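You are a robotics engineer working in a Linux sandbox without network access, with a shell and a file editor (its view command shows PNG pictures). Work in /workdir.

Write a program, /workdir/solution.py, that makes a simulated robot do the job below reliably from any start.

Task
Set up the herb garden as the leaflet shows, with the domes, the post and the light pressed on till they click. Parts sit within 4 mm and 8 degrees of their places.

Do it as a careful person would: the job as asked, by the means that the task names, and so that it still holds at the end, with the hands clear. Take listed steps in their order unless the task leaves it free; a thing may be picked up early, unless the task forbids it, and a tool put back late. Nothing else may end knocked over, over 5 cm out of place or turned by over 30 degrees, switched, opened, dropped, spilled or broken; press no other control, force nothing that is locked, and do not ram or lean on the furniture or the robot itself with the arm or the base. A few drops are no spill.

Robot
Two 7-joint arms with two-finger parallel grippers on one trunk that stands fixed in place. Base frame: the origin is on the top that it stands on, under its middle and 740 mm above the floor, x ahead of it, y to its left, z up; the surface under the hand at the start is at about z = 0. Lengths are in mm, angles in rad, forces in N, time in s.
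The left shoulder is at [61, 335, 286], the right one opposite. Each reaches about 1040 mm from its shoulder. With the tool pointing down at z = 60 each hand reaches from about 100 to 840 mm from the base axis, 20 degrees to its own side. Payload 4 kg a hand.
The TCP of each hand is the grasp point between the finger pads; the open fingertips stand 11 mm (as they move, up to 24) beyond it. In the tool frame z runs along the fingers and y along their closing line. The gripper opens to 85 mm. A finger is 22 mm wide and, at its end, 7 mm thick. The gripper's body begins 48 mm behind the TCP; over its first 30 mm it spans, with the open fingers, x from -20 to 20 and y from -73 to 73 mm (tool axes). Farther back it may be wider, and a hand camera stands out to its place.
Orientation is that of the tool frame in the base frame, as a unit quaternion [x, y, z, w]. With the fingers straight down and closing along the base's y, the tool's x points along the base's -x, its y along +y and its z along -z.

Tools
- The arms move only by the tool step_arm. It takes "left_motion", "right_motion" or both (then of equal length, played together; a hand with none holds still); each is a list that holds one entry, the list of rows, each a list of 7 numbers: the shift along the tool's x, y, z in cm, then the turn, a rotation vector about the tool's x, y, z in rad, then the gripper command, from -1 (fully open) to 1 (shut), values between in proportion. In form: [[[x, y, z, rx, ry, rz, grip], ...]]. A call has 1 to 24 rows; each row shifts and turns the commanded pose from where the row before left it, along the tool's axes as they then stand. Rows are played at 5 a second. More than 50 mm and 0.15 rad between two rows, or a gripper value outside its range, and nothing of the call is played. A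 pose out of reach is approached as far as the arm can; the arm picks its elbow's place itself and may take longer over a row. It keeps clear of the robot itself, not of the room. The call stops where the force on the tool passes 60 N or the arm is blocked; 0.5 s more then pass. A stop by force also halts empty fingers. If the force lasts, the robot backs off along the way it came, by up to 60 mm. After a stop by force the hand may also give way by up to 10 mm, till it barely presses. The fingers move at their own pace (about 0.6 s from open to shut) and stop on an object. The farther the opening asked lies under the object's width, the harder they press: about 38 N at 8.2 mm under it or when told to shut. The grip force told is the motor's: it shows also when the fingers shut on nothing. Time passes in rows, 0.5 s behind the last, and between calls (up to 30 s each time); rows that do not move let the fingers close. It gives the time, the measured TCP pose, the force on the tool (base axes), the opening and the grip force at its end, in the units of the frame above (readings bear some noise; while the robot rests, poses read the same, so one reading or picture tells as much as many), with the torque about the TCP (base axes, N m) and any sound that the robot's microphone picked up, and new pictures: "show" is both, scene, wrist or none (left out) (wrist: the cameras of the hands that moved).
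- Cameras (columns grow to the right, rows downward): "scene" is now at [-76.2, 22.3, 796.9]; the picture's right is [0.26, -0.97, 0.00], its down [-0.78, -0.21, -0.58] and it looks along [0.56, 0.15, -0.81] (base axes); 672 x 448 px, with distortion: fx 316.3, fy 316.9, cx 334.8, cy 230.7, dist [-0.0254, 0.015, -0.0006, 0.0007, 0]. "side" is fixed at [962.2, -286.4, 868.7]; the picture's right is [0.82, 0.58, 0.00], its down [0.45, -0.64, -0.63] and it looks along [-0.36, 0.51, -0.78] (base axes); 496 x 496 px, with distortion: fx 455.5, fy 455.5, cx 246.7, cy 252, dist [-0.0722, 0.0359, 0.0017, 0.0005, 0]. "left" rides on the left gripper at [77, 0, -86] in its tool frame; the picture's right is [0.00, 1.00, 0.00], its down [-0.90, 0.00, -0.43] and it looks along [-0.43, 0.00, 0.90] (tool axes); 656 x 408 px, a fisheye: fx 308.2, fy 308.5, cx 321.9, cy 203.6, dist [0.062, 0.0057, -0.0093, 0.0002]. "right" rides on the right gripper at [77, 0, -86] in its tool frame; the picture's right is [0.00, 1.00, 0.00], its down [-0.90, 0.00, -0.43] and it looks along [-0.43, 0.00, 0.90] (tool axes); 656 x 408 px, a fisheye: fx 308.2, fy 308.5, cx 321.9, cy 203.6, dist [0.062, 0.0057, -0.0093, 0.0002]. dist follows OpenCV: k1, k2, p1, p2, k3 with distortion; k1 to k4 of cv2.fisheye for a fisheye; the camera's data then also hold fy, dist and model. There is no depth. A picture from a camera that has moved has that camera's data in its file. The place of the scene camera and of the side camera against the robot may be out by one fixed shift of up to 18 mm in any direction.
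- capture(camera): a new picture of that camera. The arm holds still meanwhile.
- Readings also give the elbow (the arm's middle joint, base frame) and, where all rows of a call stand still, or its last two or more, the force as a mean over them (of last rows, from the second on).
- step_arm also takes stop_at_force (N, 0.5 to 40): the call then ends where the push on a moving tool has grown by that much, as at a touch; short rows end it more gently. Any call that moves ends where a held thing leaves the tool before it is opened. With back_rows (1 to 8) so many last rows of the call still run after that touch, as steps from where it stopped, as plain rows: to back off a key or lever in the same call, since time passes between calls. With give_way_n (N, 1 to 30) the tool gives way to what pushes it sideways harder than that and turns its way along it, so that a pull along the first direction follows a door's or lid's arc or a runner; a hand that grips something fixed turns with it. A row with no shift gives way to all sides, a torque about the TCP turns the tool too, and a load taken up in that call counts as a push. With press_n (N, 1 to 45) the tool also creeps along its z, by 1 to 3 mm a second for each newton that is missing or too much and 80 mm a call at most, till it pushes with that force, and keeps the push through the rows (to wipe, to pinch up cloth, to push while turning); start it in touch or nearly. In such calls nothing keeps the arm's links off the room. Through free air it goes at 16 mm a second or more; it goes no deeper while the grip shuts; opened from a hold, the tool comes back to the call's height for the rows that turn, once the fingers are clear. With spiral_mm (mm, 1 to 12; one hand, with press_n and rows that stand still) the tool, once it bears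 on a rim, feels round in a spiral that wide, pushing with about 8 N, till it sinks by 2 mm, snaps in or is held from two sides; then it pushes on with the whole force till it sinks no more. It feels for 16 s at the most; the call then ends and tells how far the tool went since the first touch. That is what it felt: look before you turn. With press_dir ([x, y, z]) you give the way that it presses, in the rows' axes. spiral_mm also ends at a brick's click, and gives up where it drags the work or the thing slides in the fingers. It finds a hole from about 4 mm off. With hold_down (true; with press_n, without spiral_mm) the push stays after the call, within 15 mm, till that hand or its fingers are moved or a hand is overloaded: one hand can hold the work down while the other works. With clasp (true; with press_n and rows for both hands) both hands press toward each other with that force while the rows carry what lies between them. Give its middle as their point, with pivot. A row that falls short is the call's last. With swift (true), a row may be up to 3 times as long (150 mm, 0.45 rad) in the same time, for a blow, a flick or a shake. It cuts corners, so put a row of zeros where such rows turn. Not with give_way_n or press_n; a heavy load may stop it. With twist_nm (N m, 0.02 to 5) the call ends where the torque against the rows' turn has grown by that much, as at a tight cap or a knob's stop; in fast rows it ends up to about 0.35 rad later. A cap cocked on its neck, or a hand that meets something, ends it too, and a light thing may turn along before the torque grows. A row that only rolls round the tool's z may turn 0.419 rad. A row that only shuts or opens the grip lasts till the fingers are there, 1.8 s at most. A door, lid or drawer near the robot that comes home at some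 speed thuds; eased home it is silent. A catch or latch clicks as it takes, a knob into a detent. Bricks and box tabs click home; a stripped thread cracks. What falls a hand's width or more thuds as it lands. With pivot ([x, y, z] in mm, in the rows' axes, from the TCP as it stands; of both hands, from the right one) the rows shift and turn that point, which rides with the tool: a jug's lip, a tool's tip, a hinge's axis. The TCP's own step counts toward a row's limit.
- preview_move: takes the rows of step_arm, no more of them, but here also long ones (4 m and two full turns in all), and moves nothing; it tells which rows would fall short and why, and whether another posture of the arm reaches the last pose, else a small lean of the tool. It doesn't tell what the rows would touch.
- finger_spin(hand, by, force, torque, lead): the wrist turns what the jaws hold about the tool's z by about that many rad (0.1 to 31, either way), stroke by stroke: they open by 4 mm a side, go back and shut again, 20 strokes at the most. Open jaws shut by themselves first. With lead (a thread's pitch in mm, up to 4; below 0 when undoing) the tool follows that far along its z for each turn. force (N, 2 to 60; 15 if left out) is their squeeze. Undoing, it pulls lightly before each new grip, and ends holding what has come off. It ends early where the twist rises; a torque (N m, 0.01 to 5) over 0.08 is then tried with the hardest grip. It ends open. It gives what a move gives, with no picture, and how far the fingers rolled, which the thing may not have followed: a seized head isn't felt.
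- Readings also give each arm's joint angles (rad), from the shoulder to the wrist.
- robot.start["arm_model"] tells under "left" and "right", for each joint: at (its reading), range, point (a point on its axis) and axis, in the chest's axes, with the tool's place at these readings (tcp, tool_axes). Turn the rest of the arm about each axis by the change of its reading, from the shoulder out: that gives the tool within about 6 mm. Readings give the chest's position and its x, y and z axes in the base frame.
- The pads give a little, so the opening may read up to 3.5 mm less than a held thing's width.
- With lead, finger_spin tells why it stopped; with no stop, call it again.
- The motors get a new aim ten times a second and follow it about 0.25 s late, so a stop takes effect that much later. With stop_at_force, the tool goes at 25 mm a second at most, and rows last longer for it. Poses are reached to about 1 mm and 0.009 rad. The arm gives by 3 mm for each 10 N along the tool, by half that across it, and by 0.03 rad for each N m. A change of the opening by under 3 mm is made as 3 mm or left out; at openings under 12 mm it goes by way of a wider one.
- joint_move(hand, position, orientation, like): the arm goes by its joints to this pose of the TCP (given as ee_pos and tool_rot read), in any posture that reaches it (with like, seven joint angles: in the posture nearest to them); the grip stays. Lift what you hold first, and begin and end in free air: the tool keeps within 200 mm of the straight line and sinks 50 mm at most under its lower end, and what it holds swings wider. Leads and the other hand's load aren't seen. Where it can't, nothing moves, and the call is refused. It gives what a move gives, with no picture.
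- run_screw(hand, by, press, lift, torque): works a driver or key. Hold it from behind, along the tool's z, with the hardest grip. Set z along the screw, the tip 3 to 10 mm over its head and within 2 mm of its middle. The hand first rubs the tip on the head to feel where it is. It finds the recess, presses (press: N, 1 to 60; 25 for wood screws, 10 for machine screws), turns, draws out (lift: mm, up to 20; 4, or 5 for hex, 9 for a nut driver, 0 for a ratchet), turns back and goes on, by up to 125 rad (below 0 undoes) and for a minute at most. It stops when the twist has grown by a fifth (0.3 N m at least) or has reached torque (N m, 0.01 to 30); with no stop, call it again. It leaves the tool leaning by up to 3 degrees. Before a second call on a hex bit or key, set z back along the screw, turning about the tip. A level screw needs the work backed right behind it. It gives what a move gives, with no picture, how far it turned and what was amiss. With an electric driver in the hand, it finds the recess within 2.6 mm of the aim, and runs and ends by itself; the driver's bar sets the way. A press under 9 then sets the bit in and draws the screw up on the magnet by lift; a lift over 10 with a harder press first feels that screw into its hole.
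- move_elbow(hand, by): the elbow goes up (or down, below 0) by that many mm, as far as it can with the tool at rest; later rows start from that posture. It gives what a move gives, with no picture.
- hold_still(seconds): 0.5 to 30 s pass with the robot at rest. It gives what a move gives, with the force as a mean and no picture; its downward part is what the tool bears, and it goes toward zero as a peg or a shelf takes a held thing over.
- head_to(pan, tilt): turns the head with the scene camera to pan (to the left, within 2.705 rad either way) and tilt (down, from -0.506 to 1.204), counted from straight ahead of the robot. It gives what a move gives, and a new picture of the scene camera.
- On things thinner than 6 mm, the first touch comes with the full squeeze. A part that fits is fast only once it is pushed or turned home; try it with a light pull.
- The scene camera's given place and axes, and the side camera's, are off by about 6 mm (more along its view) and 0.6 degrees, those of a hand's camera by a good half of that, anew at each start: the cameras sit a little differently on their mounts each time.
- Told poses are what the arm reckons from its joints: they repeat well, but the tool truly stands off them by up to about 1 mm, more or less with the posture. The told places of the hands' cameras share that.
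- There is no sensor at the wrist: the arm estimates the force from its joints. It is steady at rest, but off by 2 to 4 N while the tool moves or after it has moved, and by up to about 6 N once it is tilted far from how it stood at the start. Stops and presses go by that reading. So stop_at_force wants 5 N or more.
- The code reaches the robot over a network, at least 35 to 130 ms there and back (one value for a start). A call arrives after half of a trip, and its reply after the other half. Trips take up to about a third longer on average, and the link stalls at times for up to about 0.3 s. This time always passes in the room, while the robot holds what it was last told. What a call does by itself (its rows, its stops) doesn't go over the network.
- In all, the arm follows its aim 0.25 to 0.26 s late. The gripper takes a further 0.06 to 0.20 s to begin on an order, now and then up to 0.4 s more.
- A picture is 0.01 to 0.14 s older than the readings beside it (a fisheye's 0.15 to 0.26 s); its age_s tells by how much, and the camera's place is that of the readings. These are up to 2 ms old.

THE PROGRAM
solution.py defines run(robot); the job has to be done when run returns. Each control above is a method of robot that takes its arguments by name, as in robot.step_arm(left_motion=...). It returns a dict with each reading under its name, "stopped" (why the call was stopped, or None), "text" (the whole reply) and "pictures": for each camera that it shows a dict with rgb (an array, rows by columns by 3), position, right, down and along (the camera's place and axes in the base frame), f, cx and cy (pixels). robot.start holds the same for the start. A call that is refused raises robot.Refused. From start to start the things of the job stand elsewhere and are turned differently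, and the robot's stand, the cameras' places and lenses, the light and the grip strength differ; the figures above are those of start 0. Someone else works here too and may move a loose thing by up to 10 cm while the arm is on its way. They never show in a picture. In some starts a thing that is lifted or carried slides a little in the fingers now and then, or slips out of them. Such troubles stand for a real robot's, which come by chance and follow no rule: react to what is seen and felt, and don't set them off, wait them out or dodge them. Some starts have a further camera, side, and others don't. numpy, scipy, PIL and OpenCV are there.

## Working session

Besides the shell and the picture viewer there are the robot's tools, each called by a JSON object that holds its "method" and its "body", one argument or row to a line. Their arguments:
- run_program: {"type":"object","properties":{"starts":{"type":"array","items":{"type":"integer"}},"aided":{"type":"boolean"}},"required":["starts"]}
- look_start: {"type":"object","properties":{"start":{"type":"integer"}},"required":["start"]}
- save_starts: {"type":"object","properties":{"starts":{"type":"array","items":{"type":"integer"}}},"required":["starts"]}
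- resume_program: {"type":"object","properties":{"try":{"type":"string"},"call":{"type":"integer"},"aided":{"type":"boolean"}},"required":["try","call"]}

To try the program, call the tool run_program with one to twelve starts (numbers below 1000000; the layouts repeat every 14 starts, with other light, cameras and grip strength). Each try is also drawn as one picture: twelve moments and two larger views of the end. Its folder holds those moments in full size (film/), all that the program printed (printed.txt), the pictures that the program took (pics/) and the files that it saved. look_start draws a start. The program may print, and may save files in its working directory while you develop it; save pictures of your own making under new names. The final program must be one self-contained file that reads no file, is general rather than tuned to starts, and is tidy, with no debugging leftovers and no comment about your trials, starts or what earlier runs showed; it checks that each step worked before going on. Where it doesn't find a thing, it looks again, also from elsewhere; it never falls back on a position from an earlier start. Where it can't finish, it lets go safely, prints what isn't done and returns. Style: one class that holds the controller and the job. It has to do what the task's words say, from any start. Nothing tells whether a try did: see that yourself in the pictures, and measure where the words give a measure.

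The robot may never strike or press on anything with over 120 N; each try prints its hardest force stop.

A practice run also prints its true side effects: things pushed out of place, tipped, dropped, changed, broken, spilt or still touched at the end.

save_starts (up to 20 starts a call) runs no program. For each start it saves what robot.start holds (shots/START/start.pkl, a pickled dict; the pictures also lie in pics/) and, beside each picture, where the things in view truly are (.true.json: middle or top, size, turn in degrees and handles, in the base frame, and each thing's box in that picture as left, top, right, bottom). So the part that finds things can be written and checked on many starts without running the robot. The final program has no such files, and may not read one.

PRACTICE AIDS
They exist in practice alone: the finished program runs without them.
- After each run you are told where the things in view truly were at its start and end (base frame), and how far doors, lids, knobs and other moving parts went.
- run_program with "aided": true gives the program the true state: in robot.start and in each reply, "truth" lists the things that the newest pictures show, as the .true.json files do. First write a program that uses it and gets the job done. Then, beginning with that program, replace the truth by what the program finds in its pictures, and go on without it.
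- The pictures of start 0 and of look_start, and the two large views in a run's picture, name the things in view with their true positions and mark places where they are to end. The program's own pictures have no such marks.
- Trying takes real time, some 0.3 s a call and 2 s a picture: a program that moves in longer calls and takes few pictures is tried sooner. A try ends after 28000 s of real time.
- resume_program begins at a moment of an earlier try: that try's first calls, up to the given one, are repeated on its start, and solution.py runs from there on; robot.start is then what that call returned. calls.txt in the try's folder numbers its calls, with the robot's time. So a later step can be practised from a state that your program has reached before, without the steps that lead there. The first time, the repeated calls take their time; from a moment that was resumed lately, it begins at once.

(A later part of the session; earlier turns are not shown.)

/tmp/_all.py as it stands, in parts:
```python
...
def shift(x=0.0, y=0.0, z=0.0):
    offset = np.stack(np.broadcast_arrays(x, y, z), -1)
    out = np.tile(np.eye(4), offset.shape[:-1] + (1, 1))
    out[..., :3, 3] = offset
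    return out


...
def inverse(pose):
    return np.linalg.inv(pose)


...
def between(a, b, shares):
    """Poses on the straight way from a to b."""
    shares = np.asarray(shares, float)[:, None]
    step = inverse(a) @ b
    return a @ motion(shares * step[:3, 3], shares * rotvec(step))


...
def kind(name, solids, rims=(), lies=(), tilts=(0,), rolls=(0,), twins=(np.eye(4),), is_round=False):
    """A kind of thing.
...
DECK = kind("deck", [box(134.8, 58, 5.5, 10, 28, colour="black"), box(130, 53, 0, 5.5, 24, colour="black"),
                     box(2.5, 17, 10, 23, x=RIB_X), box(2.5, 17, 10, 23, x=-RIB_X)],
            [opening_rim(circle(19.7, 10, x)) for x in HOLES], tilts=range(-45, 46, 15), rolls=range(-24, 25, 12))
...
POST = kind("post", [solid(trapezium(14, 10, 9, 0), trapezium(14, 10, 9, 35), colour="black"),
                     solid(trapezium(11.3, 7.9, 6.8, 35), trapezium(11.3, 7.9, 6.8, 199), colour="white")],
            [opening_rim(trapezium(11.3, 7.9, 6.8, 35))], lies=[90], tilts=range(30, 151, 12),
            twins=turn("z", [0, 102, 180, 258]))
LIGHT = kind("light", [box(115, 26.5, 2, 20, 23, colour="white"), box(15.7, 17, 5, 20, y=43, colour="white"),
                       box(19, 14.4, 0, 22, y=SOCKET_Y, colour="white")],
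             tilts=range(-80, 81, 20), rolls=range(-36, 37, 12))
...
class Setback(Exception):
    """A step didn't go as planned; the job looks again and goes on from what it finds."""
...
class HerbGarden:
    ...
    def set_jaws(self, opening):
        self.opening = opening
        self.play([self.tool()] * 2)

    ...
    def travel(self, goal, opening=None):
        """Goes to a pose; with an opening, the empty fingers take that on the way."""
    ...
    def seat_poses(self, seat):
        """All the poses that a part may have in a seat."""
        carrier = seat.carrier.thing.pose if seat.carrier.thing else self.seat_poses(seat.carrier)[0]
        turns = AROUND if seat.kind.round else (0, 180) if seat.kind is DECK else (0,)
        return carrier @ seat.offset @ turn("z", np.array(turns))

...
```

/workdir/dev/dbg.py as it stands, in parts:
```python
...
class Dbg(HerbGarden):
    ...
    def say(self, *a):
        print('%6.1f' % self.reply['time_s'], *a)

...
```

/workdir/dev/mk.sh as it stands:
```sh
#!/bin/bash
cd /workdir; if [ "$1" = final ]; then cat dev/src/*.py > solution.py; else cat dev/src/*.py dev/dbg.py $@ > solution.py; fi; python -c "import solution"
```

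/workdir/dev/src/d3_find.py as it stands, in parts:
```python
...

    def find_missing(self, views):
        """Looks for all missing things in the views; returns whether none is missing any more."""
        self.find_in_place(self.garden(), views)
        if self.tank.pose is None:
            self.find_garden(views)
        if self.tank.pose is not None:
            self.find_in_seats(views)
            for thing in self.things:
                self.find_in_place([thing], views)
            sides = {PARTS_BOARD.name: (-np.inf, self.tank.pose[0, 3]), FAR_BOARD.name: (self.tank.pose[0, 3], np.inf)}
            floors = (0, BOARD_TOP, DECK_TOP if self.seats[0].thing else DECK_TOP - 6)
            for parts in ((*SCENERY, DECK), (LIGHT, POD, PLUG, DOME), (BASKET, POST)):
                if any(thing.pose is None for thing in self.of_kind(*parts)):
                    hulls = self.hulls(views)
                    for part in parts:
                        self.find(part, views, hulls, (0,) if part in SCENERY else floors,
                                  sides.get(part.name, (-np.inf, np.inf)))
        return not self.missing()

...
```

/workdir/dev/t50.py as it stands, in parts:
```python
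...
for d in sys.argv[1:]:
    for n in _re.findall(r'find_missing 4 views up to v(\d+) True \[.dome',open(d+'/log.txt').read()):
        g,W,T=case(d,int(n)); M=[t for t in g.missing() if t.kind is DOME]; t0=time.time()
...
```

{"method": "run_program", "body": {
  "starts": [140,141,142,143,144,145],
  "aided": true
}}

```text
start 140: the program ran to its end; ended at 1274 s after 723 calls; force stops 0; side effects: none; picture: runs/052_start140/film.png
truly, at the start (base frame, mm): herb garden tank middle [552.0, 225.0, 39.0], turned -87.0 degrees; grow deck middle [743.0, 197.0, 22.0], turned -90.0 degrees; grow basket middle [229.0, 276.0, 36.0], turned 82.0 degrees; peat plug middle [422.0, 280.0, 12.0], turned 127.0 degrees; grow basket middle [357.0, 200.0, 36.0], turned 180.0 degrees; peat plug middle [393.0, 364.0, 28.0], turned 73.0 degrees; grow basket middle [372.0, 127.0, 36.0], turned 44.0 degrees; peat plug middle [284.0, 111.0, 38.0], turned 180.0 degrees; grow dome middle [284.0, 346.0, 25.0], turned 97.0 degrees; grow dome middle [217.0, 201.0, 25.0], turned 180.0 degrees; grow dome middle [216.0, 111.0, 25.0], turned 180.0 degrees; lamp post middle [159.0, 201.0, 24.0], turned 0.0 degrees; grow light middle [958.0, 198.0, 21.0], turned 4.0 degrees; herb garden leaflet middle [594.0, -105.0, 133.0], turned 172.0 degrees; herb garden parts board middle [263.0, 201.0, 12.0], turned 180.0 degrees
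truly, at the end (base frame, mm): herb garden tank middle [552.0, 225.0, 39.0], turned -87.0 degrees; grow deck middle [536.0, 225.0, 84.0], turned -87.0 degrees; grow basket middle [531.0, 311.0, 69.0], turned 164.0 degrees; peat plug middle [532.0, 310.0, 74.0], turned 105.0 degrees; grow basket middle [541.0, 141.0, 69.0], turned 141.0 degrees; peat plug middle [541.0, 140.0, 74.0], turned 51.0 degrees; grow basket middle [535.0, 226.0, 69.0], turned 19.0 degrees; peat plug middle [535.0, 225.0, 74.0], turned -155.0 degrees; grow dome middle [535.0, 226.0, 101.0], turned -61.0 degrees; grow dome middle [531.0, 311.0, 101.0], turned 118.0 degrees; grow dome middle [541.0, 141.0, 101.0], turned 143.0 degrees; lamp post middle [608.0, 229.0, 150.0], turned -86.0 degrees; grow light middle [566.0, 227.0, 242.0], turned -87.0 degrees; herb garden leaflet middle [594.0, -105.0, 133.0], turned 172.0 degrees
Setback: a pose is out of reach
Setback: a pose is out of reach
Setback: a pose is out of reach
Setback: the plug slipped out
Setback: a pose is out of reach
Setback: the arm fell short of its pose
Setback: stopped in row 9 (left hand): the held thing left the tool; the commanded pose is now the measured on
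The herb garden is set up. | sim 1274 real 1606

start 141: the program ran to its end; ended at 1164 s after 625 calls; force stops 0; side effects: none; picture: runs/052_start141/film.png
truly, at the start (base frame, mm): herb garden tank middle [561.0, 208.0, 39.0], turned 103.0 degrees; grow deck middle [806.0, 264.0, 22.0], turned -95.0 degrees; grow basket middle [394.0, 325.0, 36.0], turned -95.0 degrees; peat plug middle [292.0, 293.0, 38.0], turned 104.0 degrees; grow basket middle [406.0, 214.0, 36.0], turned -74.0 degrees; peat plug middle [323.0, 202.0, 38.0], turned 179.0 degrees; grow basket middle [393.0, 110.0, 36.0], turned 179.0 degrees; peat plug middle [321.0, 112.0, 38.0], turned 179.0 degrees; grow dome middle [303.0, 362.0, 22.0], turned 119.0 degrees; grow dome middle [255.0, 204.0, 25.0], turned 179.0 degrees; grow dome middle [253.0, 114.0, 25.0], turned 179.0 degrees; lamp post middle [197.0, 205.0, 24.0], turned -1.0 degrees; grow light middle [968.0, 175.0, 21.0], turned 82.0 degrees; herb garden leaflet middle [512.0, -104.0, 133.0], turned -173.0 degrees; herb garden parts board middle [301.0, 203.0, 12.0], turned 179.0 degrees
truly, at the end (base frame, mm): herb garden tank middle [560.0, 210.0, 39.0], turned 104.0 degrees; grow deck middle [576.0, 214.0, 84.0], turned -76.0 degrees; grow basket middle [575.0, 214.0, 69.0], turned -134.0 degrees; peat plug middle [575.0, 214.0, 74.0], turned 136.0 degrees; grow basket middle [596.0, 132.0, 69.0], turned -145.0 degrees; peat plug middle [555.0, 299.0, 74.0], turned 15.0 degrees; grow basket middle [556.0, 298.0, 69.0], turned -124.0 degrees; peat plug middle [595.0, 131.0, 74.0], turned -22.0 degrees; grow dome middle [596.0, 132.0, 101.0], turned 73.0 degrees; grow dome middle [575.0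, 214.0, 101.0], turned 122.0 degrees; grow dome middle [556.0, 298.0, 101.0], turned 154.0 degrees; lamp post middle [505.0, 196.0, 150.0], turned 104.0 degrees; grow light middle [546.0, 206.0, 242.0], turned 104.0 degrees; herb garden leaflet middle [512.0, -104.0, 133.0], turned -173.0 degrees
Setback: dropped for practice
Setback: dropped for practice
Setback: stopped in row 6 (left hand): the held thing left the tool; the commanded pose is now the measured on
Setback: moved: plug
Setback: dropped for practice
The herb garden is set up. | sim 1164 real 1616

start 142: the program ran to its end; ended at 1118 s after 639 calls; force stops 0; side effects: none; picture: runs/052_start142/film.png
truly, at the start (base frame, mm): herb garden tank middle [596.0, 244.0, 39.0], turned 61.0 degrees; grow deck middle [824.0, 213.0, 22.0], turned -92.0 degrees; grow basket middle [190.0, 348.0, 36.0], turned 127.0 degrees; peat plug middle [297.0, 292.0, 38.0], turned 180.0 degrees; grow basket middle [240.0, 127.0, 36.0], turned -43.0 degrees; peat plug middle [297.0, 202.0, 38.0], turned 180.0 degrees; grow basket middle [348.0, 121.0, 36.0], turned 89.0 degrees; peat plug middle [236.0, 268.0, 38.0], turned -84.0 degrees; grow dome middle [271.0, 348.0, 25.0], turned -176.0 degrees; grow dome middle [229.0, 202.0, 25.0], turned -180.0 degrees; grow dome middle [421.0, 118.0, 21.0], turned -92.0 degrees; lamp post middle [171.0, 202.0, 24.0], turned 0.0 degrees; grow light middle [997.0, 172.0, 21.0], turned 100.0 degrees; herb garden leaflet middle [541.0, -102.0, 133.0], turned 169.0 degrees; herb garden parts board middle [275.0, 202.0, 12.0], turned 180.0 degrees
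truly, at the end (base frame, mm): herb garden tank middle [596.0, 244.0, 39.0], turned 61.0 degrees; grow deck middle [610.0, 236.0, 84.0], turned -119.0 degrees; grow basket middle [653.0, 311.0, 69.0], turned -164.0 degrees; peat plug middle [570.0, 163.0, 74.0], turned -145.0 degrees; grow basket middle [611.0, 237.0, 69.0], turned 32.0 degrees; peat plug middle [610.0, 238.0, 74.0], turned -96.0 degrees; grow basket middle [570.0, 162.0, 69.0], turned 157.0 degrees; peat plug middle [653.0, 309.0, 74.0], turned 4.0 degrees; grow dome middle [611.0, 237.0, 101.0], turned -95.0 degrees; grow dome middle [570.0, 162.0, 101.0], turned -101.0 degrees; grow dome middle [653.0, 311.0, 101.0], turned -6.0 degrees; lamp post middle [546.0, 272.0, 150.0], turned 61.0 degrees; grow light middle [583.0, 251.0, 242.0], turned 61.0 degrees; herb garden leaflet middle [541.0, -102.0, 133.0], turned 169.0 degrees
Setback: dropped for practice
Setback: dropped for practice
Setback: dropped for practice
Setback: dropped for practice
The herb garden is set up. | sim 1118 real 1615

start 143: the program ran to its end; ended at 1380 s after 736 calls; force stops 0; side effects: none; picture: runs/052_start143/film.png
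truly, at the start (base frame, mm): herb garden tank middle [574.0, 232.0, 39.0], turned 1.0 degrees; grow deck middle [809.0, 170.0, 22.0], turned -90.0 degrees; grow basket middle [378.0, 325.0, 36.0], turned 13.0 degrees; peat plug middle [224.0, 363.0, 28.0], turned -168.0 degrees; grow basket middle [369.0, 202.0, 36.0], turned -180.0 degrees; peat plug middle [317.0, 334.0, 38.0], turned 8.0 degrees; grow basket middle [441.0, 99.0, 19.0], turned 79.0 degrees; peat plug middle [164.0, 60.0, 38.0], turned 170.0 degrees; grow dome middle [229.0, 292.0, 25.0], turned 180.0 degrees; grow dome middle [229.0, 202.0, 25.0], turned -180.0 degrees; grow dome middle [229.0, 112.0, 25.0], turned -180.0 degrees; lamp post middle [171.0, 202.0, 24.0], turned 0.0 degrees; grow light middle [1029.0, 161.0, 20.0], turned 7.0 degrees; herb garden leaflet middle [583.0, -106.0, 133.0], turned 177.0 degrees; herb garden parts board middle [275.0, 202.0, 12.0], turned -180.0 degrees
truly, at the end (base frame, mm): herb garden tank middle [574.0, 232.0, 39.0], turned 1.0 degrees; grow deck middle [574.0, 216.0, 84.0], turned -179.0 degrees; grow basket middle [573.0, 216.0, 69.0], turned 7.0 degrees; peat plug middle [573.0, 216.0, 74.0], turned 90.0 degrees; grow basket middle [489.0, 215.0, 69.0], turned -92.0 degrees; peat plug middle [489.0, 217.0, 74.0], turned -18.0 degrees; grow basket middle [659.0, 218.0, 69.0], turned -61.0 degrees; peat plug middle [660.0, 217.0, 74.0], turned 8.0 degrees; grow dome middle [573.0, 216.0, 101.0], turned 68.0 degrees; grow dome middle [489.0, 215.0, 101.0], turned -138.0 degrees; grow dome middle [659.0, 218.0, 101.0], turned -128.0 degrees; lamp post middle [572.0, 289.0, 150.0], turned 1.0 degrees; grow light middle [574.0, 247.0, 242.0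], turned 2.0 degrees; herb garden leaflet middle [583.0, -106.0, 133.0], turned 177.0 degrees
Setback: dropped for practice
Setback: dropped for practice
Setback: dropped for practice
Setback: dropped for practice
The herb garden is set up. | sim 1380 real 1855

start 144: the program ran to its end; ended at 1455 s after 768 calls; force stops 0; side effects: none; picture: runs/052_start144/film.png
truly, at the start (base frame, mm): herb garden tank middle [577.0, 220.0, 39.0], turned 77.0 degrees; grow deck middle [830.0, 183.0, 22.0], turned -93.0 degrees; grow basket middle [235.0, 127.0, 36.0], turned 26.0 degrees; peat plug middle [312.0, 283.0, 38.0], turned 175.0 degrees; grow basket middle [459.0, 189.0, 20.0], turned -75.0 degrees; peat plug middle [201.0, 345.0, 38.0], turned -169.0 degrees; grow basket middle [402.0, 104.0, 36.0], turned 171.0 degrees; peat plug middle [295.0, 104.0, 38.0], turned 175.0 degrees; grow dome middle [402.0, 348.0, 21.0], turned -63.0 degrees; grow dome middle [244.0, 214.0, 25.0], turned 33.0 degrees; grow dome middle [189.0, 46.0, 23.0], turned -32.0 degrees; lamp post middle [178.0, 205.0, 24.0], turned -5.0 degrees; grow light middle [983.0, 167.0, 21.0], turned -92.0 degrees; herb garden leaflet middle [522.0, -92.0, 133.0], turned 178.0 degrees; herb garden parts board middle [281.0, 195.0, 12.0], turned 175.0 degrees
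truly, at the end (base frame, mm): herb garden tank middle [577.0, 220.0, 39.0], turned 77.0 degrees; grow deck middle [592.0, 216.0, 84.0], turned -103.0 degrees; grow basket middle [612.0, 299.0, 69.0], turned 166.0 degrees; peat plug middle [593.0, 217.0, 74.0], turned 133.0 degrees; grow basket middle [593.0, 216.0, 69.0], turned 88.0 degrees; peat plug middle [574.0, 132.0, 74.0], turned -9.0 degrees; grow basket middle [574.0, 133.0, 69.0], turned 87.0 degrees; peat plug middle [611.0, 299.0, 74.0], turned 31.0 degrees; grow dome middle [574.0, 133.0, 101.0], turned 156.0 degrees; grow dome middle [593.0, 216.0, 101.0], turned 130.0 degrees; grow dome middle [612.0, 299.0, 101.0], turned 128.0 degrees; lamp post middle [521.0, 232.0, 150.0], turned 77.0 degrees; grow light middle [563.0, 223.0, 242.0], turned 77.0 degrees; herb garden leaflet middle [522.0, -92.0, 133.0], turned 178.0 degrees
Setback: dropped for practice
Setback: dropped for practice
Setback: moved: basket
Setback: dropped for practice
Setback: dropped for practice
The herb garden is set up. | sim 1454 real 1948

start 145: the program ran to its end; ended at 1081 s after 614 calls; force stops 0; side effects: none; picture: runs/052_start145/film.png
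truly, at the start (base frame, mm): herb garden tank middle [553.0, 207.0, 39.0], turned -88.0 degrees; grow deck middle [733.0, 196.0, 22.0], turned -94.0 degrees; grow basket middle [342.0, 330.0, 36.0], turned -81.0 degrees; peat plug middle [279.0, 284.0, 38.0], turned -177.0 degrees; grow basket middle [356.0, 197.0, 36.0], turned -177.0 degrees; peat plug middle [215.0, 337.0, 38.0], turned 103.0 degrees; grow basket middle [360.0, 107.0, 36.0], turned -177.0 degrees; peat plug middle [288.0, 104.0, 38.0], turned -177.0 degrees; grow dome middle [211.0, 280.0, 25.0], turned -177.0 degrees; grow dome middle [238.0, 204.0, 25.0], turned 158.0 degrees; grow dome middle [192.0, 47.0, 25.0], turned 4.0 degrees; lamp post middle [158.0, 188.0, 24.0], turned 3.0 degrees; grow light middle [885.0, 185.0, 21.0], turned -94.0 degrees; herb garden leaflet middle [598.0, -101.0, 133.0], turned 174.0 degrees; herb garden parts board middle [262.0, 193.0, 12.0], turned -177.0 degrees
truly, at the end (base frame, mm): herb garden tank middle [553.0, 207.0, 39.0], turned -88.0 degrees; grow deck middle [537.0, 206.0, 84.0], turned -88.0 degrees; grow basket middle [537.0, 205.0, 69.0], turned -133.0 degrees; peat plug middle [537.0, 205.0, 74.0], turned 172.0 degrees; grow basket middle [534.0, 290.0, 69.0], turned 158.0 degrees; peat plug middle [542.0, 121.0, 74.0], turned -55.0 degrees; grow basket middle [541.0, 120.0, 69.0], turned 147.0 degrees; peat plug middle [533.0, 290.0, 74.0], turned -125.0 degrees; grow dome middle [537.0, 205.0, 101.0], turned 116.0 degrees; grow dome middle [534.0, 290.0, 101.0], turned -120.0 degrees; grow dome middle [541.0, 120.0, 101.0], turned -18.0 degrees; lamp post middle [610.0, 209.0, 150.0], turned -87.0 degrees; grow light middle [567.0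, 208.0, 242.0], turned -88.0 degrees; herb garden leaflet middle [598.0, -101.0, 133.0], turned 174.0 degrees
Setback: moved: deck
Setback: dropped for practice
Setback: dropped for practice
Setback: dropped for practice
Setback: dropped for practice
The herb garden is set up. | sim 1081 real 1623
```

```bash
cd /workdir; for s in 140 141 142 143 144 145; do echo "=== $s"; grep -E "find_missing [0-9]+ views up to v[0-9]{2,} |Setback: [^d]|NUDGE|ROOM|PUT BACK" runs/052_start$s/log.txt | sed 's/ yaw -\?[0-9.]*//g; s/find_missing//; s/views up to//' | cut -c1-190; done; echo; grep -h "dome at" runs/052*/log.txt | grep -v FETCH | grep -E "^ *[0-9.]+    dome" | cut -c1-120
cat > dev/inj_drop3.py <<'E'

_insert = Dbg.insert
def insert(self, seat, index):
    t = self.held
    if t.kind in (DECK, POST, LIGHT) and not t.__dict__.get('dropped'):
        t.dropped = True
        rng = np.random.default_rng(int(self.reply['time_s'] * 10))
        start = self.tool(); goal = shift(z=t.kind.lead + 15) @ self.seat_poses(seat)[index] @ inverse(t.in_hand)
        share = rng.uniform(0.15, 1.0)
        tool = between(start, goal, [share])[0]; tool[2, 3] = max(start[2, 3], goal[2, 3] if share > .35 else tool[2, 3] + 30)
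        self.travel(tool)
        self.say('DROP at', self.tool()[:3, 3], share)
        self.set_jaws(self.grip.wide)
        raise Setback('dropped for practice')
    _insert(self, seat, index)
Dbg.insert = insert
MAXFAIL = 25
E
dev/mk.sh dev/inj_drop3.py
```

```text
=== 140
  62.7  12  v11 True []
Setback: a pose is out of reach
Setback: a pose is out of reach
Setback: a pose is out of reach
Setback: the plug slipped out
 353.2  4  v51 True ['plug at [435.  266.9  27.9] tilt 179.8 | err [ 0.2  0.  -0.2] true tilt 180']
Setback: a pose is out of reach
 519.7  4  v71 True ['plug at [300.4 -17.7  28.4] tilt 179.9 | err [ 0.5 -0.5  0.4] true tilt 180']
 591.6  4  v79 True ['plug at [344.4 132.2  22.1] tilt 81.4 | err [ 0.6 -0.7  0.1] true tilt 82']
 647.8  4  v89 True ['plug at [535.8 320.5 106.9] tilt 124.8 | err [-0.1 -1.4  0.9] true tilt 128']
 734.4  4  v97 True ['plug at [856.3 250.8  38.4] tilt 179.1 | err [ 0.4 -0.   0.4] true tilt 180']
 811.3  4  v105 True ['plug at [788.1 112.1  23.1] tilt 82.0 | err [0.2 0.3 0. ] true tilt 82']
Setback: the arm fell short of its pose
Setback: stopped in row 9 (left hand): the held thing left the tool; the commanded pose is now the measured one
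 928.5  4  v121 True ['dome at [322.8 238.   24.5] tilt 0.0 | err [-0.1 -0.8 -0.5] true tilt 0']
=== 141
  70.6  12  v11 True []
 213.1  4  v27 True ['basket at [391.2 185.6  36. ] tilt 0.0 | err [-0.2 -0.4 -0. ] true tilt 0']
 289.5  4  v34 True ['basket at [393.4  11.9  20.3] tilt 76.3 | err [-0.  -0.1  0.3] true tilt 74']
 375.0  4  v44 True ['basket at [556. 297.  69.] tilt 0.0 | err [ 0.5  0.  -0. ] true tilt 0']
Setback: stopped in row 6 (left hand): the held thing left the tool; the commanded pose is now the measured one
 506.1  4  v66 True ['plug at [457.9 177.1  20.4] tilt 63.5 | err [-1.6 -0.9  7.4] true tilt 83']
Setback: moved: plug
 571.5  4  v71 True ['plug at [459.6 177.7  12.8] tilt 83.7 | err [ 0.2 -0.4 -0.3] true tilt 83']
 625.5  4  v78 True ['plug at [432.5 108.5  21.9] tilt 79.4 | err [ 1.  -0.5 -0.1] true tilt 80']
 714.0 MAKE ROOM plug at [459.6 177.7  12.8] tilt 83.7 | err [ 0.2 -0.4 -0.3] true tilt 83
 714.0 NUDGE plug at [459.6 177.7  12.8] tilt 83.7 | err [ 0.2 -0.4 -0.3] true tilt 83
 760.1  4  v95 True ['plug at [456.8  63.9  11.9] tilt 82.8 | err [ 0.4 -0.2 -0.1] true tilt 82']
=== 142
  63.5  12  v11 True []
 224.1  4  v32 True ['dome at [417.4 122.1  21.2] tilt 18.0 | err [0.2 0.4 0.2] true tilt 18', 'basket at [426.2  60.6  21.5] tilt 74.8 | err [0.  0.8 1.5] true tilt 74']
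 311.9  4  v42 True ['basket at [652.2 310.7  69. ] tilt 0.0 | err [ 0.  -0.1 -0. ] true tilt 0']
 357.3  4  v49 True ['basket at [469.4 192.3  21.4] tilt 74.4 | err [0.2 0.6 1.4] true tilt 74']
 482.8  4  v63 True ['basket at [443.8 208.   20.3] tilt 75.2 | err [0.6 0.2 1.3] true tilt 74']
 572.2  4  v76 True ['plug at [440.9 190.1  13.7] tilt 82.7 | err [-0.2  0.3  0.6] true tilt 82']
 697.2  4  v89 True ['plug at [347.1 315.7  23.5] tilt 81.7 | err [-0.   0.   0.5] true tilt 82']
=== 143
  68.2  12  v11 True []
 241.5  4  v32 True ['basket at [451.8  57.   26.1] tilt 178.9 | err [-0.1 -0.3  0.1] true tilt 180']
 324.5  4  v39 True ['basket at [542.6  66.5  20.4] tilt 74.3 | err [-0.3  0.2  0.3] true tilt 74']
 415.1  4  v49 True ['basket at [487.4 212.2  69. ] tilt 0.0 | err [-0.5 -1.1 -0. ] true tilt 0']
 518.2  4  v63 True ['basket at [229.5 -11.8  20.8] tilt 74.4 | err [-0.4 -0.   0.8] true tilt 74']
 580.7  4  v73 True ['basket at [657.3 216.3  69. ] tilt 0.0 | err [ 1.4 -1.  -0.1] true tilt 0']
 640.3  4  v80 True ['plug at [496.1 128.5  28.1] tilt 178.9 | err [0.2 0.2 0.1] true tilt 180']
 726.3  4  v87 True ['plug at [341.8 -38.9  13.2] tilt 82.2 | err [-0.1 -0.1  0.1] true tilt 82']
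 891.6  4  v107 True ['plug at [468.1  82.1  28.2] tilt 179.6 | err [ 0.2 -0.2  0.2] true tilt 180']
 966.6  4  v115 True ['plug at [480.9  65.4  13.2] tilt 82.1 | err [ 0.  -0.8  0.1] true tilt 82']
=== 144
  65.7  12  v11 True []
 249.9  4  v32 True ['basket at [485.2  42.7  24.6] tilt 176.8 | err [-0.1  0.7 -1.4] true tilt 180']
 330.6  4  v39 True ['basket at [471.4 258.7  20.6] tilt 74.9 | err [ 0.  -0.3  0.5] true tilt 74']
Setback: moved: basket
 441.3  4  v50 True ['basket at [402.2 114.5  36. ] tilt 0.0 | err [-0.1  0.5 -0. ] true tilt 0']
 554.8  4  v64 True ['basket at [820.6 108.6  36.5] tilt 178.4 | err [ 0.3 -0.4  0.5] true tilt 180']
 625.7  4  v72 True ['basket at [815.9  90.2  30.5] tilt 74.1 | err [-0.4  0.2  0.4] true tilt 74']
 763.9  4  v90 True ['plug at [466.2 101.   12.9] tilt 81.8 | err [ 0.8 -0.  -0.1] true tilt 82']
 876.7  4  v103 True ['plug at [322.6  25.8  12.6] tilt 81.8 | err [ 0.3 -0.2 -0.5] true tilt 82']
1001.3  4  v117 True ['plug at [480.6  64.7  12.6] tilt 81.9 | err [ 0.3  0.7 -0.4] true tilt 82']
1065.9  4  v125 True ['plug at [703.  107.3  12.2] tilt 81.9 | err [ 0.6  0.3 -0.8] true tilt 82']
=== 145
  65.7  12  v11 True []
Setback: moved: deck
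 131.9  4  v17 True ['deck at [739.4 166.1  21.5] tilt 0.0 | err [ 0.2 -0.7 -0.5] true tilt 0']
 237.0  4  v33 True ['basket at [447.1 130.7  26. ] tilt 0.0 | err [-0.1  0.9 -0. ] true tilt 0']
 347.8  4  v46 True ['basket at [305.9  56.   30.2] tilt 73.4 | err [0.6 0.2 0.2] true tilt 74']
 407.9 MAKE ROOM basket at [305.9  56.   30.2] tilt 73.4 | err [0.6 0.2 0.2] true tilt 74
 538.0  4  v70 True ['plug at [438.4 377.9  12.3] tilt 80.2 | err [ 0.2  0.1 -0.7] true tilt 81']
 654.5  4  v83 True ['plug at [213.8   5.7  12.5] tilt 83.1 | err [ 0.6 -0.1  0.5] true tilt 82']

  62.7    dome at [214.6 200.9  24.5] tilt 0.0 yaw 160.0 | err [-0.3 -0.9 -0.5] true tilt 0 yaw 180
  62.7    dome at [214.3 110.7  24.5] tilt 0.0 yaw 160.0 | err [ 0.4 -1.1 -0.5] true tilt 0 yaw 180
  62.7    dome at [282.4 345.5  24.5] tilt 0.0 yaw 160.0 | err [ 0.5 -1.3 -0.5] true tilt 0 yaw 97
  70.6    dome at [253.5 112.8  24.5] tilt 0.0 yaw 160.0 | err [ 0.1 -1.3 -0.5] true tilt 0 yaw 179
  70.6    dome at [255.4 202.8  24.5] tilt 0.0 yaw 160.0 | err [-0.  -1.2 -0.5] true tilt 0 yaw 179
  70.6    dome at [303.8 361.1  22.3] tilt 21.0 yaw -180.0 | err [ 0.3 -1.   0.3] true tilt 20 yaw 119
  63.5    dome at [228.9 202.9  24.5] tilt 0.0 yaw 160.0 | err [-0.3  0.2 -0.5] true tilt 0 yaw -180
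  63.5    dome at [421.4 118.5  20.5] tilt 15.0 yaw 90.0 | err [ 0.2 -0.2 -0.5] true tilt 16 yaw -92
  63.5    dome at [271.1 348.6  24.5] tilt 0.0 yaw 160.0 | err [-0.  -0.2 -0.5] true tilt 0 yaw -176
  68.2    dome at [226.8 110.6  24.5] tilt 0.0 yaw 160.0 | err [-0.1 -0.7 -0.5] true tilt 0 yaw -180
  68.2    dome at [226.8 200.7  24.5] tilt 0.0 yaw 160.0 | err [-0.1 -0.5 -0.5] true tilt 0 yaw -180
  68.2    dome at [227.  290.8  24.5] tilt 0.0 yaw 160.0 | err [ 0.1 -0.5 -0.5] true tilt 0 yaw 180
  65.7    dome at [243.1 212.9  24.5] tilt 0.0 yaw 160.0 | err [-0.2 -0.1 -0.5] true tilt 0 yaw 33
  65.7    dome at [188.1  44.7  22.8] tilt 22.0 yaw -10.0 | err [-0.2 -0.3 -0.2] true tilt 22 yaw -32
  65.7    dome at [401.6 347.5  20.8] tilt 16.0 yaw 170.0 | err [ 0.3  0.5 -0.2] true tilt 17 yaw -63
  65.7    dome at [236.5 202.9  24.5] tilt 0.0 yaw 160.0 | err [ 0.3 -1.  -0.5] true tilt 0 yaw 158
  65.7    dome at [209.7 279.8  24.5] tilt 0.0 yaw 160.0 | err [ 0.5 -0.1 -0.5] true tilt 0 yaw -177
  65.7    dome at [190.5  46.3  24.5] tilt 0.0 yaw 160.0 | err [ 0.2 -0.5 -0.5] true tilt 0 yaw 4
```

{"method": "run_program", "body": {
  "starts": [132,133,134,135,136,137],
  "aided": true
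}}

```text
start 132: the program ran to its end; ended at 1206 s after 616 calls; force stops 0; side effects: none; picture: runs/053_start132/film.png
truly, at the start (base frame, mm): herb garden tank middle [586.0, 164.0, 39.0], turned -80.0 degrees; grow deck middle [791.0, 199.0, 22.0], turned 76.0 degrees; grow basket middle [453.0, 327.0, 19.0], turned 38.0 degrees; peat plug middle [212.0, 332.0, 38.0], turned -5.0 degrees; grow basket middle [364.0, 207.0, 36.0], turned 178.0 degrees; peat plug middle [218.0, 281.0, 38.0], turned 135.0 degrees; grow basket middle [456.0, 119.0, 20.0], turned -126.0 degrees; peat plug middle [343.0, 142.0, 38.0], turned -16.0 degrees; grow dome middle [275.0, 368.0, 22.0], turned -148.0 degrees; grow dome middle [225.0, 212.0, 25.0], turned 178.0 degrees; grow dome middle [222.0, 122.0, 25.0], turned 178.0 degrees; lamp post middle [167.0, 213.0, 24.0], turned -2.0 degrees; grow light middle [990.0, 143.0, 21.0], turned -74.0 degrees; herb garden leaflet middle [574.0, -103.0, 133.0], turned 179.0 degrees; herb garden parts board middle [270.0, 210.0, 12.0], turned 178.0 degrees
truly, at the end (base frame, mm): herb garden tank middle [586.0, 164.0, 39.0], turned -80.0 degrees; grow deck middle [571.0, 160.0, 84.0], turned 100.0 degrees; grow basket middle [571.0, 160.0, 69.0], turned -80.0 degrees; peat plug middle [555.0, 244.0, 74.0], turned -173.0 degrees; grow basket middle [586.0, 76.0, 69.0], turned 156.0 degrees; peat plug middle [571.0, 160.0, 74.0], turned -143.0 degrees; grow basket middle [555.0, 245.0, 69.0], turned 101.0 degrees; peat plug middle [586.0, 76.0, 74.0], turned 4.0 degrees; grow dome middle [586.0, 76.0, 101.0], turned 99.0 degrees; grow dome middle [571.0, 160.0, 101.0], turned 133.0 degrees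; grow dome middle [555.0, 245.0, 101.0], turned 150.0 degrees; lamp post middle [661.0, 326.0, 8.0], turned 0.0 degrees; grow light middle [819.0, 233.0, 21.0], turned -54.0 degrees; herb garden leaflet middle [574.0, -103.0, 133.0], turned 179.0 degrees
Setback: dropped for practice
Setback: dropped for practice
Setback: moved: post
Stopping: not found: post
Not done: post, light | sim 1206 real 2606

start 133: the program ran to its end; ended at 831 s after 287 calls; force stops 0; side effects: none; picture: runs/053_start133/film.png
truly, at the start (base frame, mm): herb garden tank middle [591.0, 218.0, 39.0], turned 99.0 degrees; grow deck middle [812.0, 189.0, 22.0], turned -78.0 degrees; grow basket middle [384.0, 300.0, 36.0], turned 100.0 degrees; peat plug middle [231.0, 289.0, 38.0], turned -8.0 degrees; grow basket middle [394.0, 222.0, 36.0], turned 141.0 degrees; peat plug middle [305.0, 197.0, 38.0], turned 175.0 degrees; grow basket middle [371.0, 145.0, 36.0], turned 170.0 degrees; peat plug middle [316.0, 362.0, 28.0], turned -108.0 degrees; grow dome middle [194.0, 365.0, 23.0], turned 137.0 degrees; grow dome middle [235.0, 176.0, 25.0], turned -77.0 degrees; grow dome middle [145.0, 59.0, 20.0], turned 104.0 degrees; lamp post middle [180.0, 209.0, 24.0], turned -5.0 degrees; grow light middle [1012.0, 204.0, 23.0], turned 132.0 degrees; herb garden leaflet middle [517.0, -100.0, 133.0], turned 178.0 degrees; herb garden parts board middle [283.0, 199.0, 12.0], turned 175.0 degrees
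truly, at the end (base frame, mm): herb garden tank middle [591.0, 218.0, 39.0], turned 99.0 degrees; grow deck middle [693.0, 231.0, 51.0], turned -82.0 degrees; grow basket middle [384.0, 300.0, 36.0], turned 100.0 degrees; peat plug middle [231.0, 289.0, 38.0], turned -8.0 degrees; grow basket middle [394.0, 222.0, 36.0], turned 141.0 degrees; peat plug middle [305.0, 197.0, 38.0], turned 175.0 degrees; grow basket middle [371.0, 145.0, 36.0], turned 170.0 degrees; peat plug middle [316.0, 362.0, 28.0], turned -108.0 degrees; grow dome middle [194.0, 365.0, 23.0], turned 137.0 degrees; grow dome middle [235.0, 176.0, 25.0], turned -77.0 degrees; grow dome middle [145.0, 59.0, 20.0], turned 104.0 degrees; lamp post middle [180.0, 209.0, 24.0], turned -5.0 degrees; grow light middle [1012.0, 204.0, 23.0], turned 132.0 degrees; herb garden leaflet middle [517.0, -100.0, 133.0], turned 178.0 degrees
Setback: dropped for practice
Stopping: not found: deck
Not done: deck, basket, basket, basket, plug, plug, plug, dome, dome, dome, post, light | sim 831 real 2843

start 134: the program ran to its end; ended at 1171 s after 587 calls; force stops 0; side effects: none; picture: runs/053_start134/film.png
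truly, at the start (base frame, mm): herb garden tank middle [558.0, 177.0, 39.0], turned -83.0 degrees; grow deck middle [821.0, 218.0, 22.0], turned -91.0 degrees; grow basket middle [352.0, 302.0, 36.0], turned 71.0 degrees; peat plug middle [187.0, 364.0, 28.0], turned -5.0 degrees; grow basket middle [369.0, 202.0, 36.0], turned -180.0 degrees; peat plug middle [297.0, 202.0, 38.0], turned -180.0 degrees; grow basket middle [394.0, 104.0, 36.0], turned -120.0 degrees; peat plug middle [327.0, 120.0, 38.0], turned 179.0 degrees; grow dome middle [248.0, 329.0, 25.0], turned 20.0 degrees; grow dome middle [229.0, 202.0, 25.0], turned -180.0 degrees; grow dome middle [229.0, 112.0, 25.0], turned -180.0 degrees; lamp post middle [171.0, 202.0, 24.0], turned 0.0 degrees; grow light middle [1027.0, 222.0, 21.0], turned -165.0 degrees; herb garden leaflet middle [587.0, -88.0, 133.0], turned -178.0 degrees; herb garden parts board middle [275.0, 202.0, 12.0], turned -180.0 degrees
truly, at the end (base frame, mm): herb garden tank middle [558.0, 177.0, 39.0], turned -83.0 degrees; grow deck middle [542.0, 175.0, 84.0], turned -83.0 degrees; grow basket middle [532.0, 260.0, 69.0], turned 73.0 degrees; peat plug middle [553.0, 91.0, 74.0], turned 49.0 degrees; grow basket middle [553.0, 91.0, 69.0], turned 144.0 degrees; peat plug middle [541.0, 175.0, 74.0], turned -163.0 degrees; grow basket middle [542.0, 175.0, 69.0], turned -131.0 degrees; peat plug middle [531.0, 260.0, 74.0], turned -147.0 degrees; grow dome middle [542.0, 175.0, 101.0], turned -57.0 degrees; grow dome middle [532.0, 260.0, 101.0], turned 131.0 degrees; grow dome middle [553.0, 91.0, 101.0], turned 148.0 degrees; lamp post middle [713.0, 90.0, 11.0], turned -132.0 degrees; grow light middle [857.0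, 235.0, 21.0], turned -122.0 degrees; herb garden leaflet middle [587.0, -89.0, 133.0], turned -178.0 degrees
Setback: dropped for practice
Setback: moved: basket
Setback: dropped for practice
Stopping: not found: post
Not done: post, light | sim 1170 real 2747

start 135: the program ran to its end; ended at 1265 s after 679 calls; force stops 0; side effects: none; picture: runs/053_start135/film.png
truly, at the start (base frame, mm): herb garden tank middle [571.0, 224.0, 39.0], turned -55.0 degrees; grow deck middle [802.0, 230.0, 22.0], turned -92.0 degrees; grow basket middle [325.0, 310.0, 36.0], turned -65.0 degrees; peat plug middle [230.0, 282.0, 38.0], turned -177.0 degrees; grow basket middle [362.0, 196.0, 36.0], turned -180.0 degrees; peat plug middle [290.0, 195.0, 38.0], turned -180.0 degrees; grow basket middle [363.0, 106.0, 36.0], turned -180.0 degrees; peat plug middle [155.0, 59.0, 38.0], turned 43.0 degrees; grow dome middle [213.0, 359.0, 21.0], turned 127.0 degrees; grow dome middle [222.0, 195.0, 25.0], turned -180.0 degrees; grow dome middle [223.0, 105.0, 25.0], turned -180.0 degrees; lamp post middle [164.0, 194.0, 24.0], turned 0.0 degrees; grow light middle [1013.0, 240.0, 21.0], turned -99.0 degrees; herb garden leaflet middle [487.0, -90.0, 133.0], turned 175.0 degrees; herb garden parts board middle [268.0, 195.0, 12.0], turned -180.0 degrees
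truly, at the end (base frame, mm): herb garden tank middle [569.0, 223.0, 39.0], turned -55.0 degrees; grow deck middle [556.0, 213.0, 84.0], turned -55.0 degrees; grow basket middle [605.0, 145.0, 69.0], turned -87.0 degrees; peat plug middle [504.0, 283.0, 74.0], turned 165.0 degrees; grow basket middle [555.0, 213.0, 69.0], turned -178.0 degrees; peat plug middle [555.0, 212.0, 74.0], turned -166.0 degrees; grow basket middle [505.0, 282.0, 69.0], turned -162.0 degrees; peat plug middle [605.0, 145.0, 74.0], turned 90.0 degrees; grow dome middle [505.0, 282.0, 101.0], turned 83.0 degrees; grow dome middle [555.0, 213.0, 101.0], turned 140.0 degrees; grow dome middle [605.0, 145.0, 101.0], turned 177.0 degrees; lamp post middle [615.0, 256.0, 150.0], turned -54.0 degrees; grow light middle [581.0, 231.0, 242.0], turned -55.0 degrees; herb garden leaflet middle [487.0, -90.0, 133.0], turned 175.0 degrees
Setback: dropped for practice
Setback: stopped in row 4 (left hand): the arm was blocked; the commanded pose is now the measured one
Setback: moved: dome
Setback: stopped in row 4 (left hand): the held thing left the tool; the commanded pose is now the measured on
Setback: dropped for practice
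Setback: dropped for practice
Setback: stopped in row 4 (left hand): the held thing left the tool; the commanded pose is now the measured on
The herb garden is set up. | sim 1265 real 2895

start 136: the program ran to its end; ended at 1089 s after 627 calls; force stops 0; side effects: none; picture: runs/053_start136/film.png
truly, at the start (base frame, mm): herb garden tank middle [526.0, 233.0, 39.0], turned 90.0 degrees; grow deck middle [753.0, 180.0, 22.0], turned -76.0 degrees; grow basket middle [377.0, 320.0, 36.0], turned -39.0 degrees; peat plug middle [276.0, 316.0, 38.0], turned -166.0 degrees; grow basket middle [351.0, 194.0, 36.0], turned 178.0 degrees; peat plug middle [351.0, 246.0, 38.0], turned -92.0 degrees; grow basket middle [348.0, 104.0, 36.0], turned 178.0 degrees; peat plug middle [276.0, 107.0, 38.0], turned 178.0 degrees; grow dome middle [215.0, 364.0, 21.0], turned -68.0 degrees; grow dome middle [212.0, 199.0, 25.0], turned 178.0 degrees; grow dome middle [208.0, 109.0, 25.0], turned 178.0 degrees; lamp post middle [154.0, 202.0, 24.0], turned -2.0 degrees; grow light middle [940.0, 276.0, 21.0], turned -26.0 degrees; herb garden parts board middle [258.0, 198.0, 12.0], turned 178.0 degrees; herb garden leaflet middle [642.0, -105.0, 133.0], turned -178.0 degrees
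truly, at the end (base frame, mm): herb garden tank middle [525.0, 233.0, 39.0], turned 90.0 degrees; grow deck middle [541.0, 233.0, 84.0], turned -90.0 degrees; grow basket middle [542.0, 149.0, 69.0], turned -91.0 degrees; peat plug middle [541.0, 318.0, 74.0], turned -110.0 degrees; grow basket middle [542.0, 235.0, 69.0], turned 123.0 degrees; peat plug middle [541.0, 148.0, 74.0], turned -96.0 degrees; grow basket middle [541.0, 318.0, 69.0], turned 146.0 degrees; peat plug middle [541.0, 234.0, 74.0], turned 172.0 degrees; grow dome middle [542.0, 149.0, 101.0], turned 156.0 degrees; grow dome middle [541.0, 318.0, 101.0], turned -73.0 degrees; grow dome middle [542.0, 235.0, 101.0], turned 139.0 degrees; lamp post middle [468.0, 233.0, 150.0], turned 90.0 degrees; grow light middle [511.0, 233.0, 242.0], turned 90.0 degrees; herb garden leaflet middle [642.0, -105.0, 133.0], turned -178.0 degrees
Setback: dropped for practice
Setback: stopped in row 4 (left hand): the held thing left the tool; the commanded pose is now the measured on
Setback: moved: basket
Setback: dropped for practice
Setback: dropped for practice
The herb garden is set up. | sim 1088 real 2511

start 137: the program ran to its end; ended at 529 s after 187 calls; force stops 0; side effects: none; picture: runs/053_start137/film.png
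truly, at the start (base frame, mm): herb garden tank middle [607.0, 170.0, 39.0], turned 87.0 degrees; grow deck middle [800.0, 183.0, 22.0], turned 86.0 degrees; grow basket middle [300.0, 376.0, 19.0], turned 139.0 degrees; peat plug middle [158.0, 323.0, 38.0], turned 15.0 degrees; grow basket middle [396.0, 220.0, 36.0], turned -14.0 degrees; peat plug middle [221.0, 174.0, 38.0], turned 26.0 degrees; grow basket middle [393.0, 139.0, 36.0], turned 78.0 degrees; peat plug middle [302.0, 103.0, 38.0], turned -179.0 degrees; grow dome middle [229.0, 282.0, 25.0], turned -179.0 degrees; grow dome middle [401.0, 348.0, 20.0], turned 24.0 degrees; grow dome middle [234.0, 102.0, 25.0], turned -179.0 degrees; lamp post middle [173.0, 190.0, 24.0], turned 1.0 degrees; grow light middle [1018.0, 182.0, 19.0], turned -28.0 degrees; herb garden leaflet middle [619.0, -95.0, 133.0], turned -176.0 degrees; herb garden parts board middle [277.0, 193.0, 12.0], turned -179.0 degrees
truly, at the end (base frame, mm): herb garden tank middle [607.0, 170.0, 39.0], turned 87.0 degrees; grow deck middle [694.0, 168.0, 61.0], turned 88.0 degrees; grow basket middle [300.0, 376.0, 19.0], turned 139.0 degrees; peat plug middle [158.0, 323.0, 38.0], turned 15.0 degrees; grow basket middle [396.0, 220.0, 36.0], turned -14.0 degrees; peat plug middle [221.0, 174.0, 38.0], turned 26.0 degrees; grow basket middle [393.0, 139.0, 36.0], turned 78.0 degrees; peat plug middle [302.0, 103.0, 38.0], turned -179.0 degrees; grow dome middle [229.0, 282.0, 25.0], turned -179.0 degrees; grow dome middle [401.0, 348.0, 20.0], turned 24.0 degrees; grow dome middle [234.0, 102.0, 25.0], turned -179.0 degrees; lamp post middle [173.0, 190.0, 24.0], turned 1.0 degrees; grow light middle [1018.0, 182.0, 19.0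], turned -28.0 degrees; herb garden leaflet middle [619.0, -95.0, 133.0], turned -176.0 degrees
Setback: dropped for practice
Stopping: not found: deck
Not done: deck, basket, basket, basket, plug, plug, plug, dome, dome, dome, post, light | sim 529 real 1901
```

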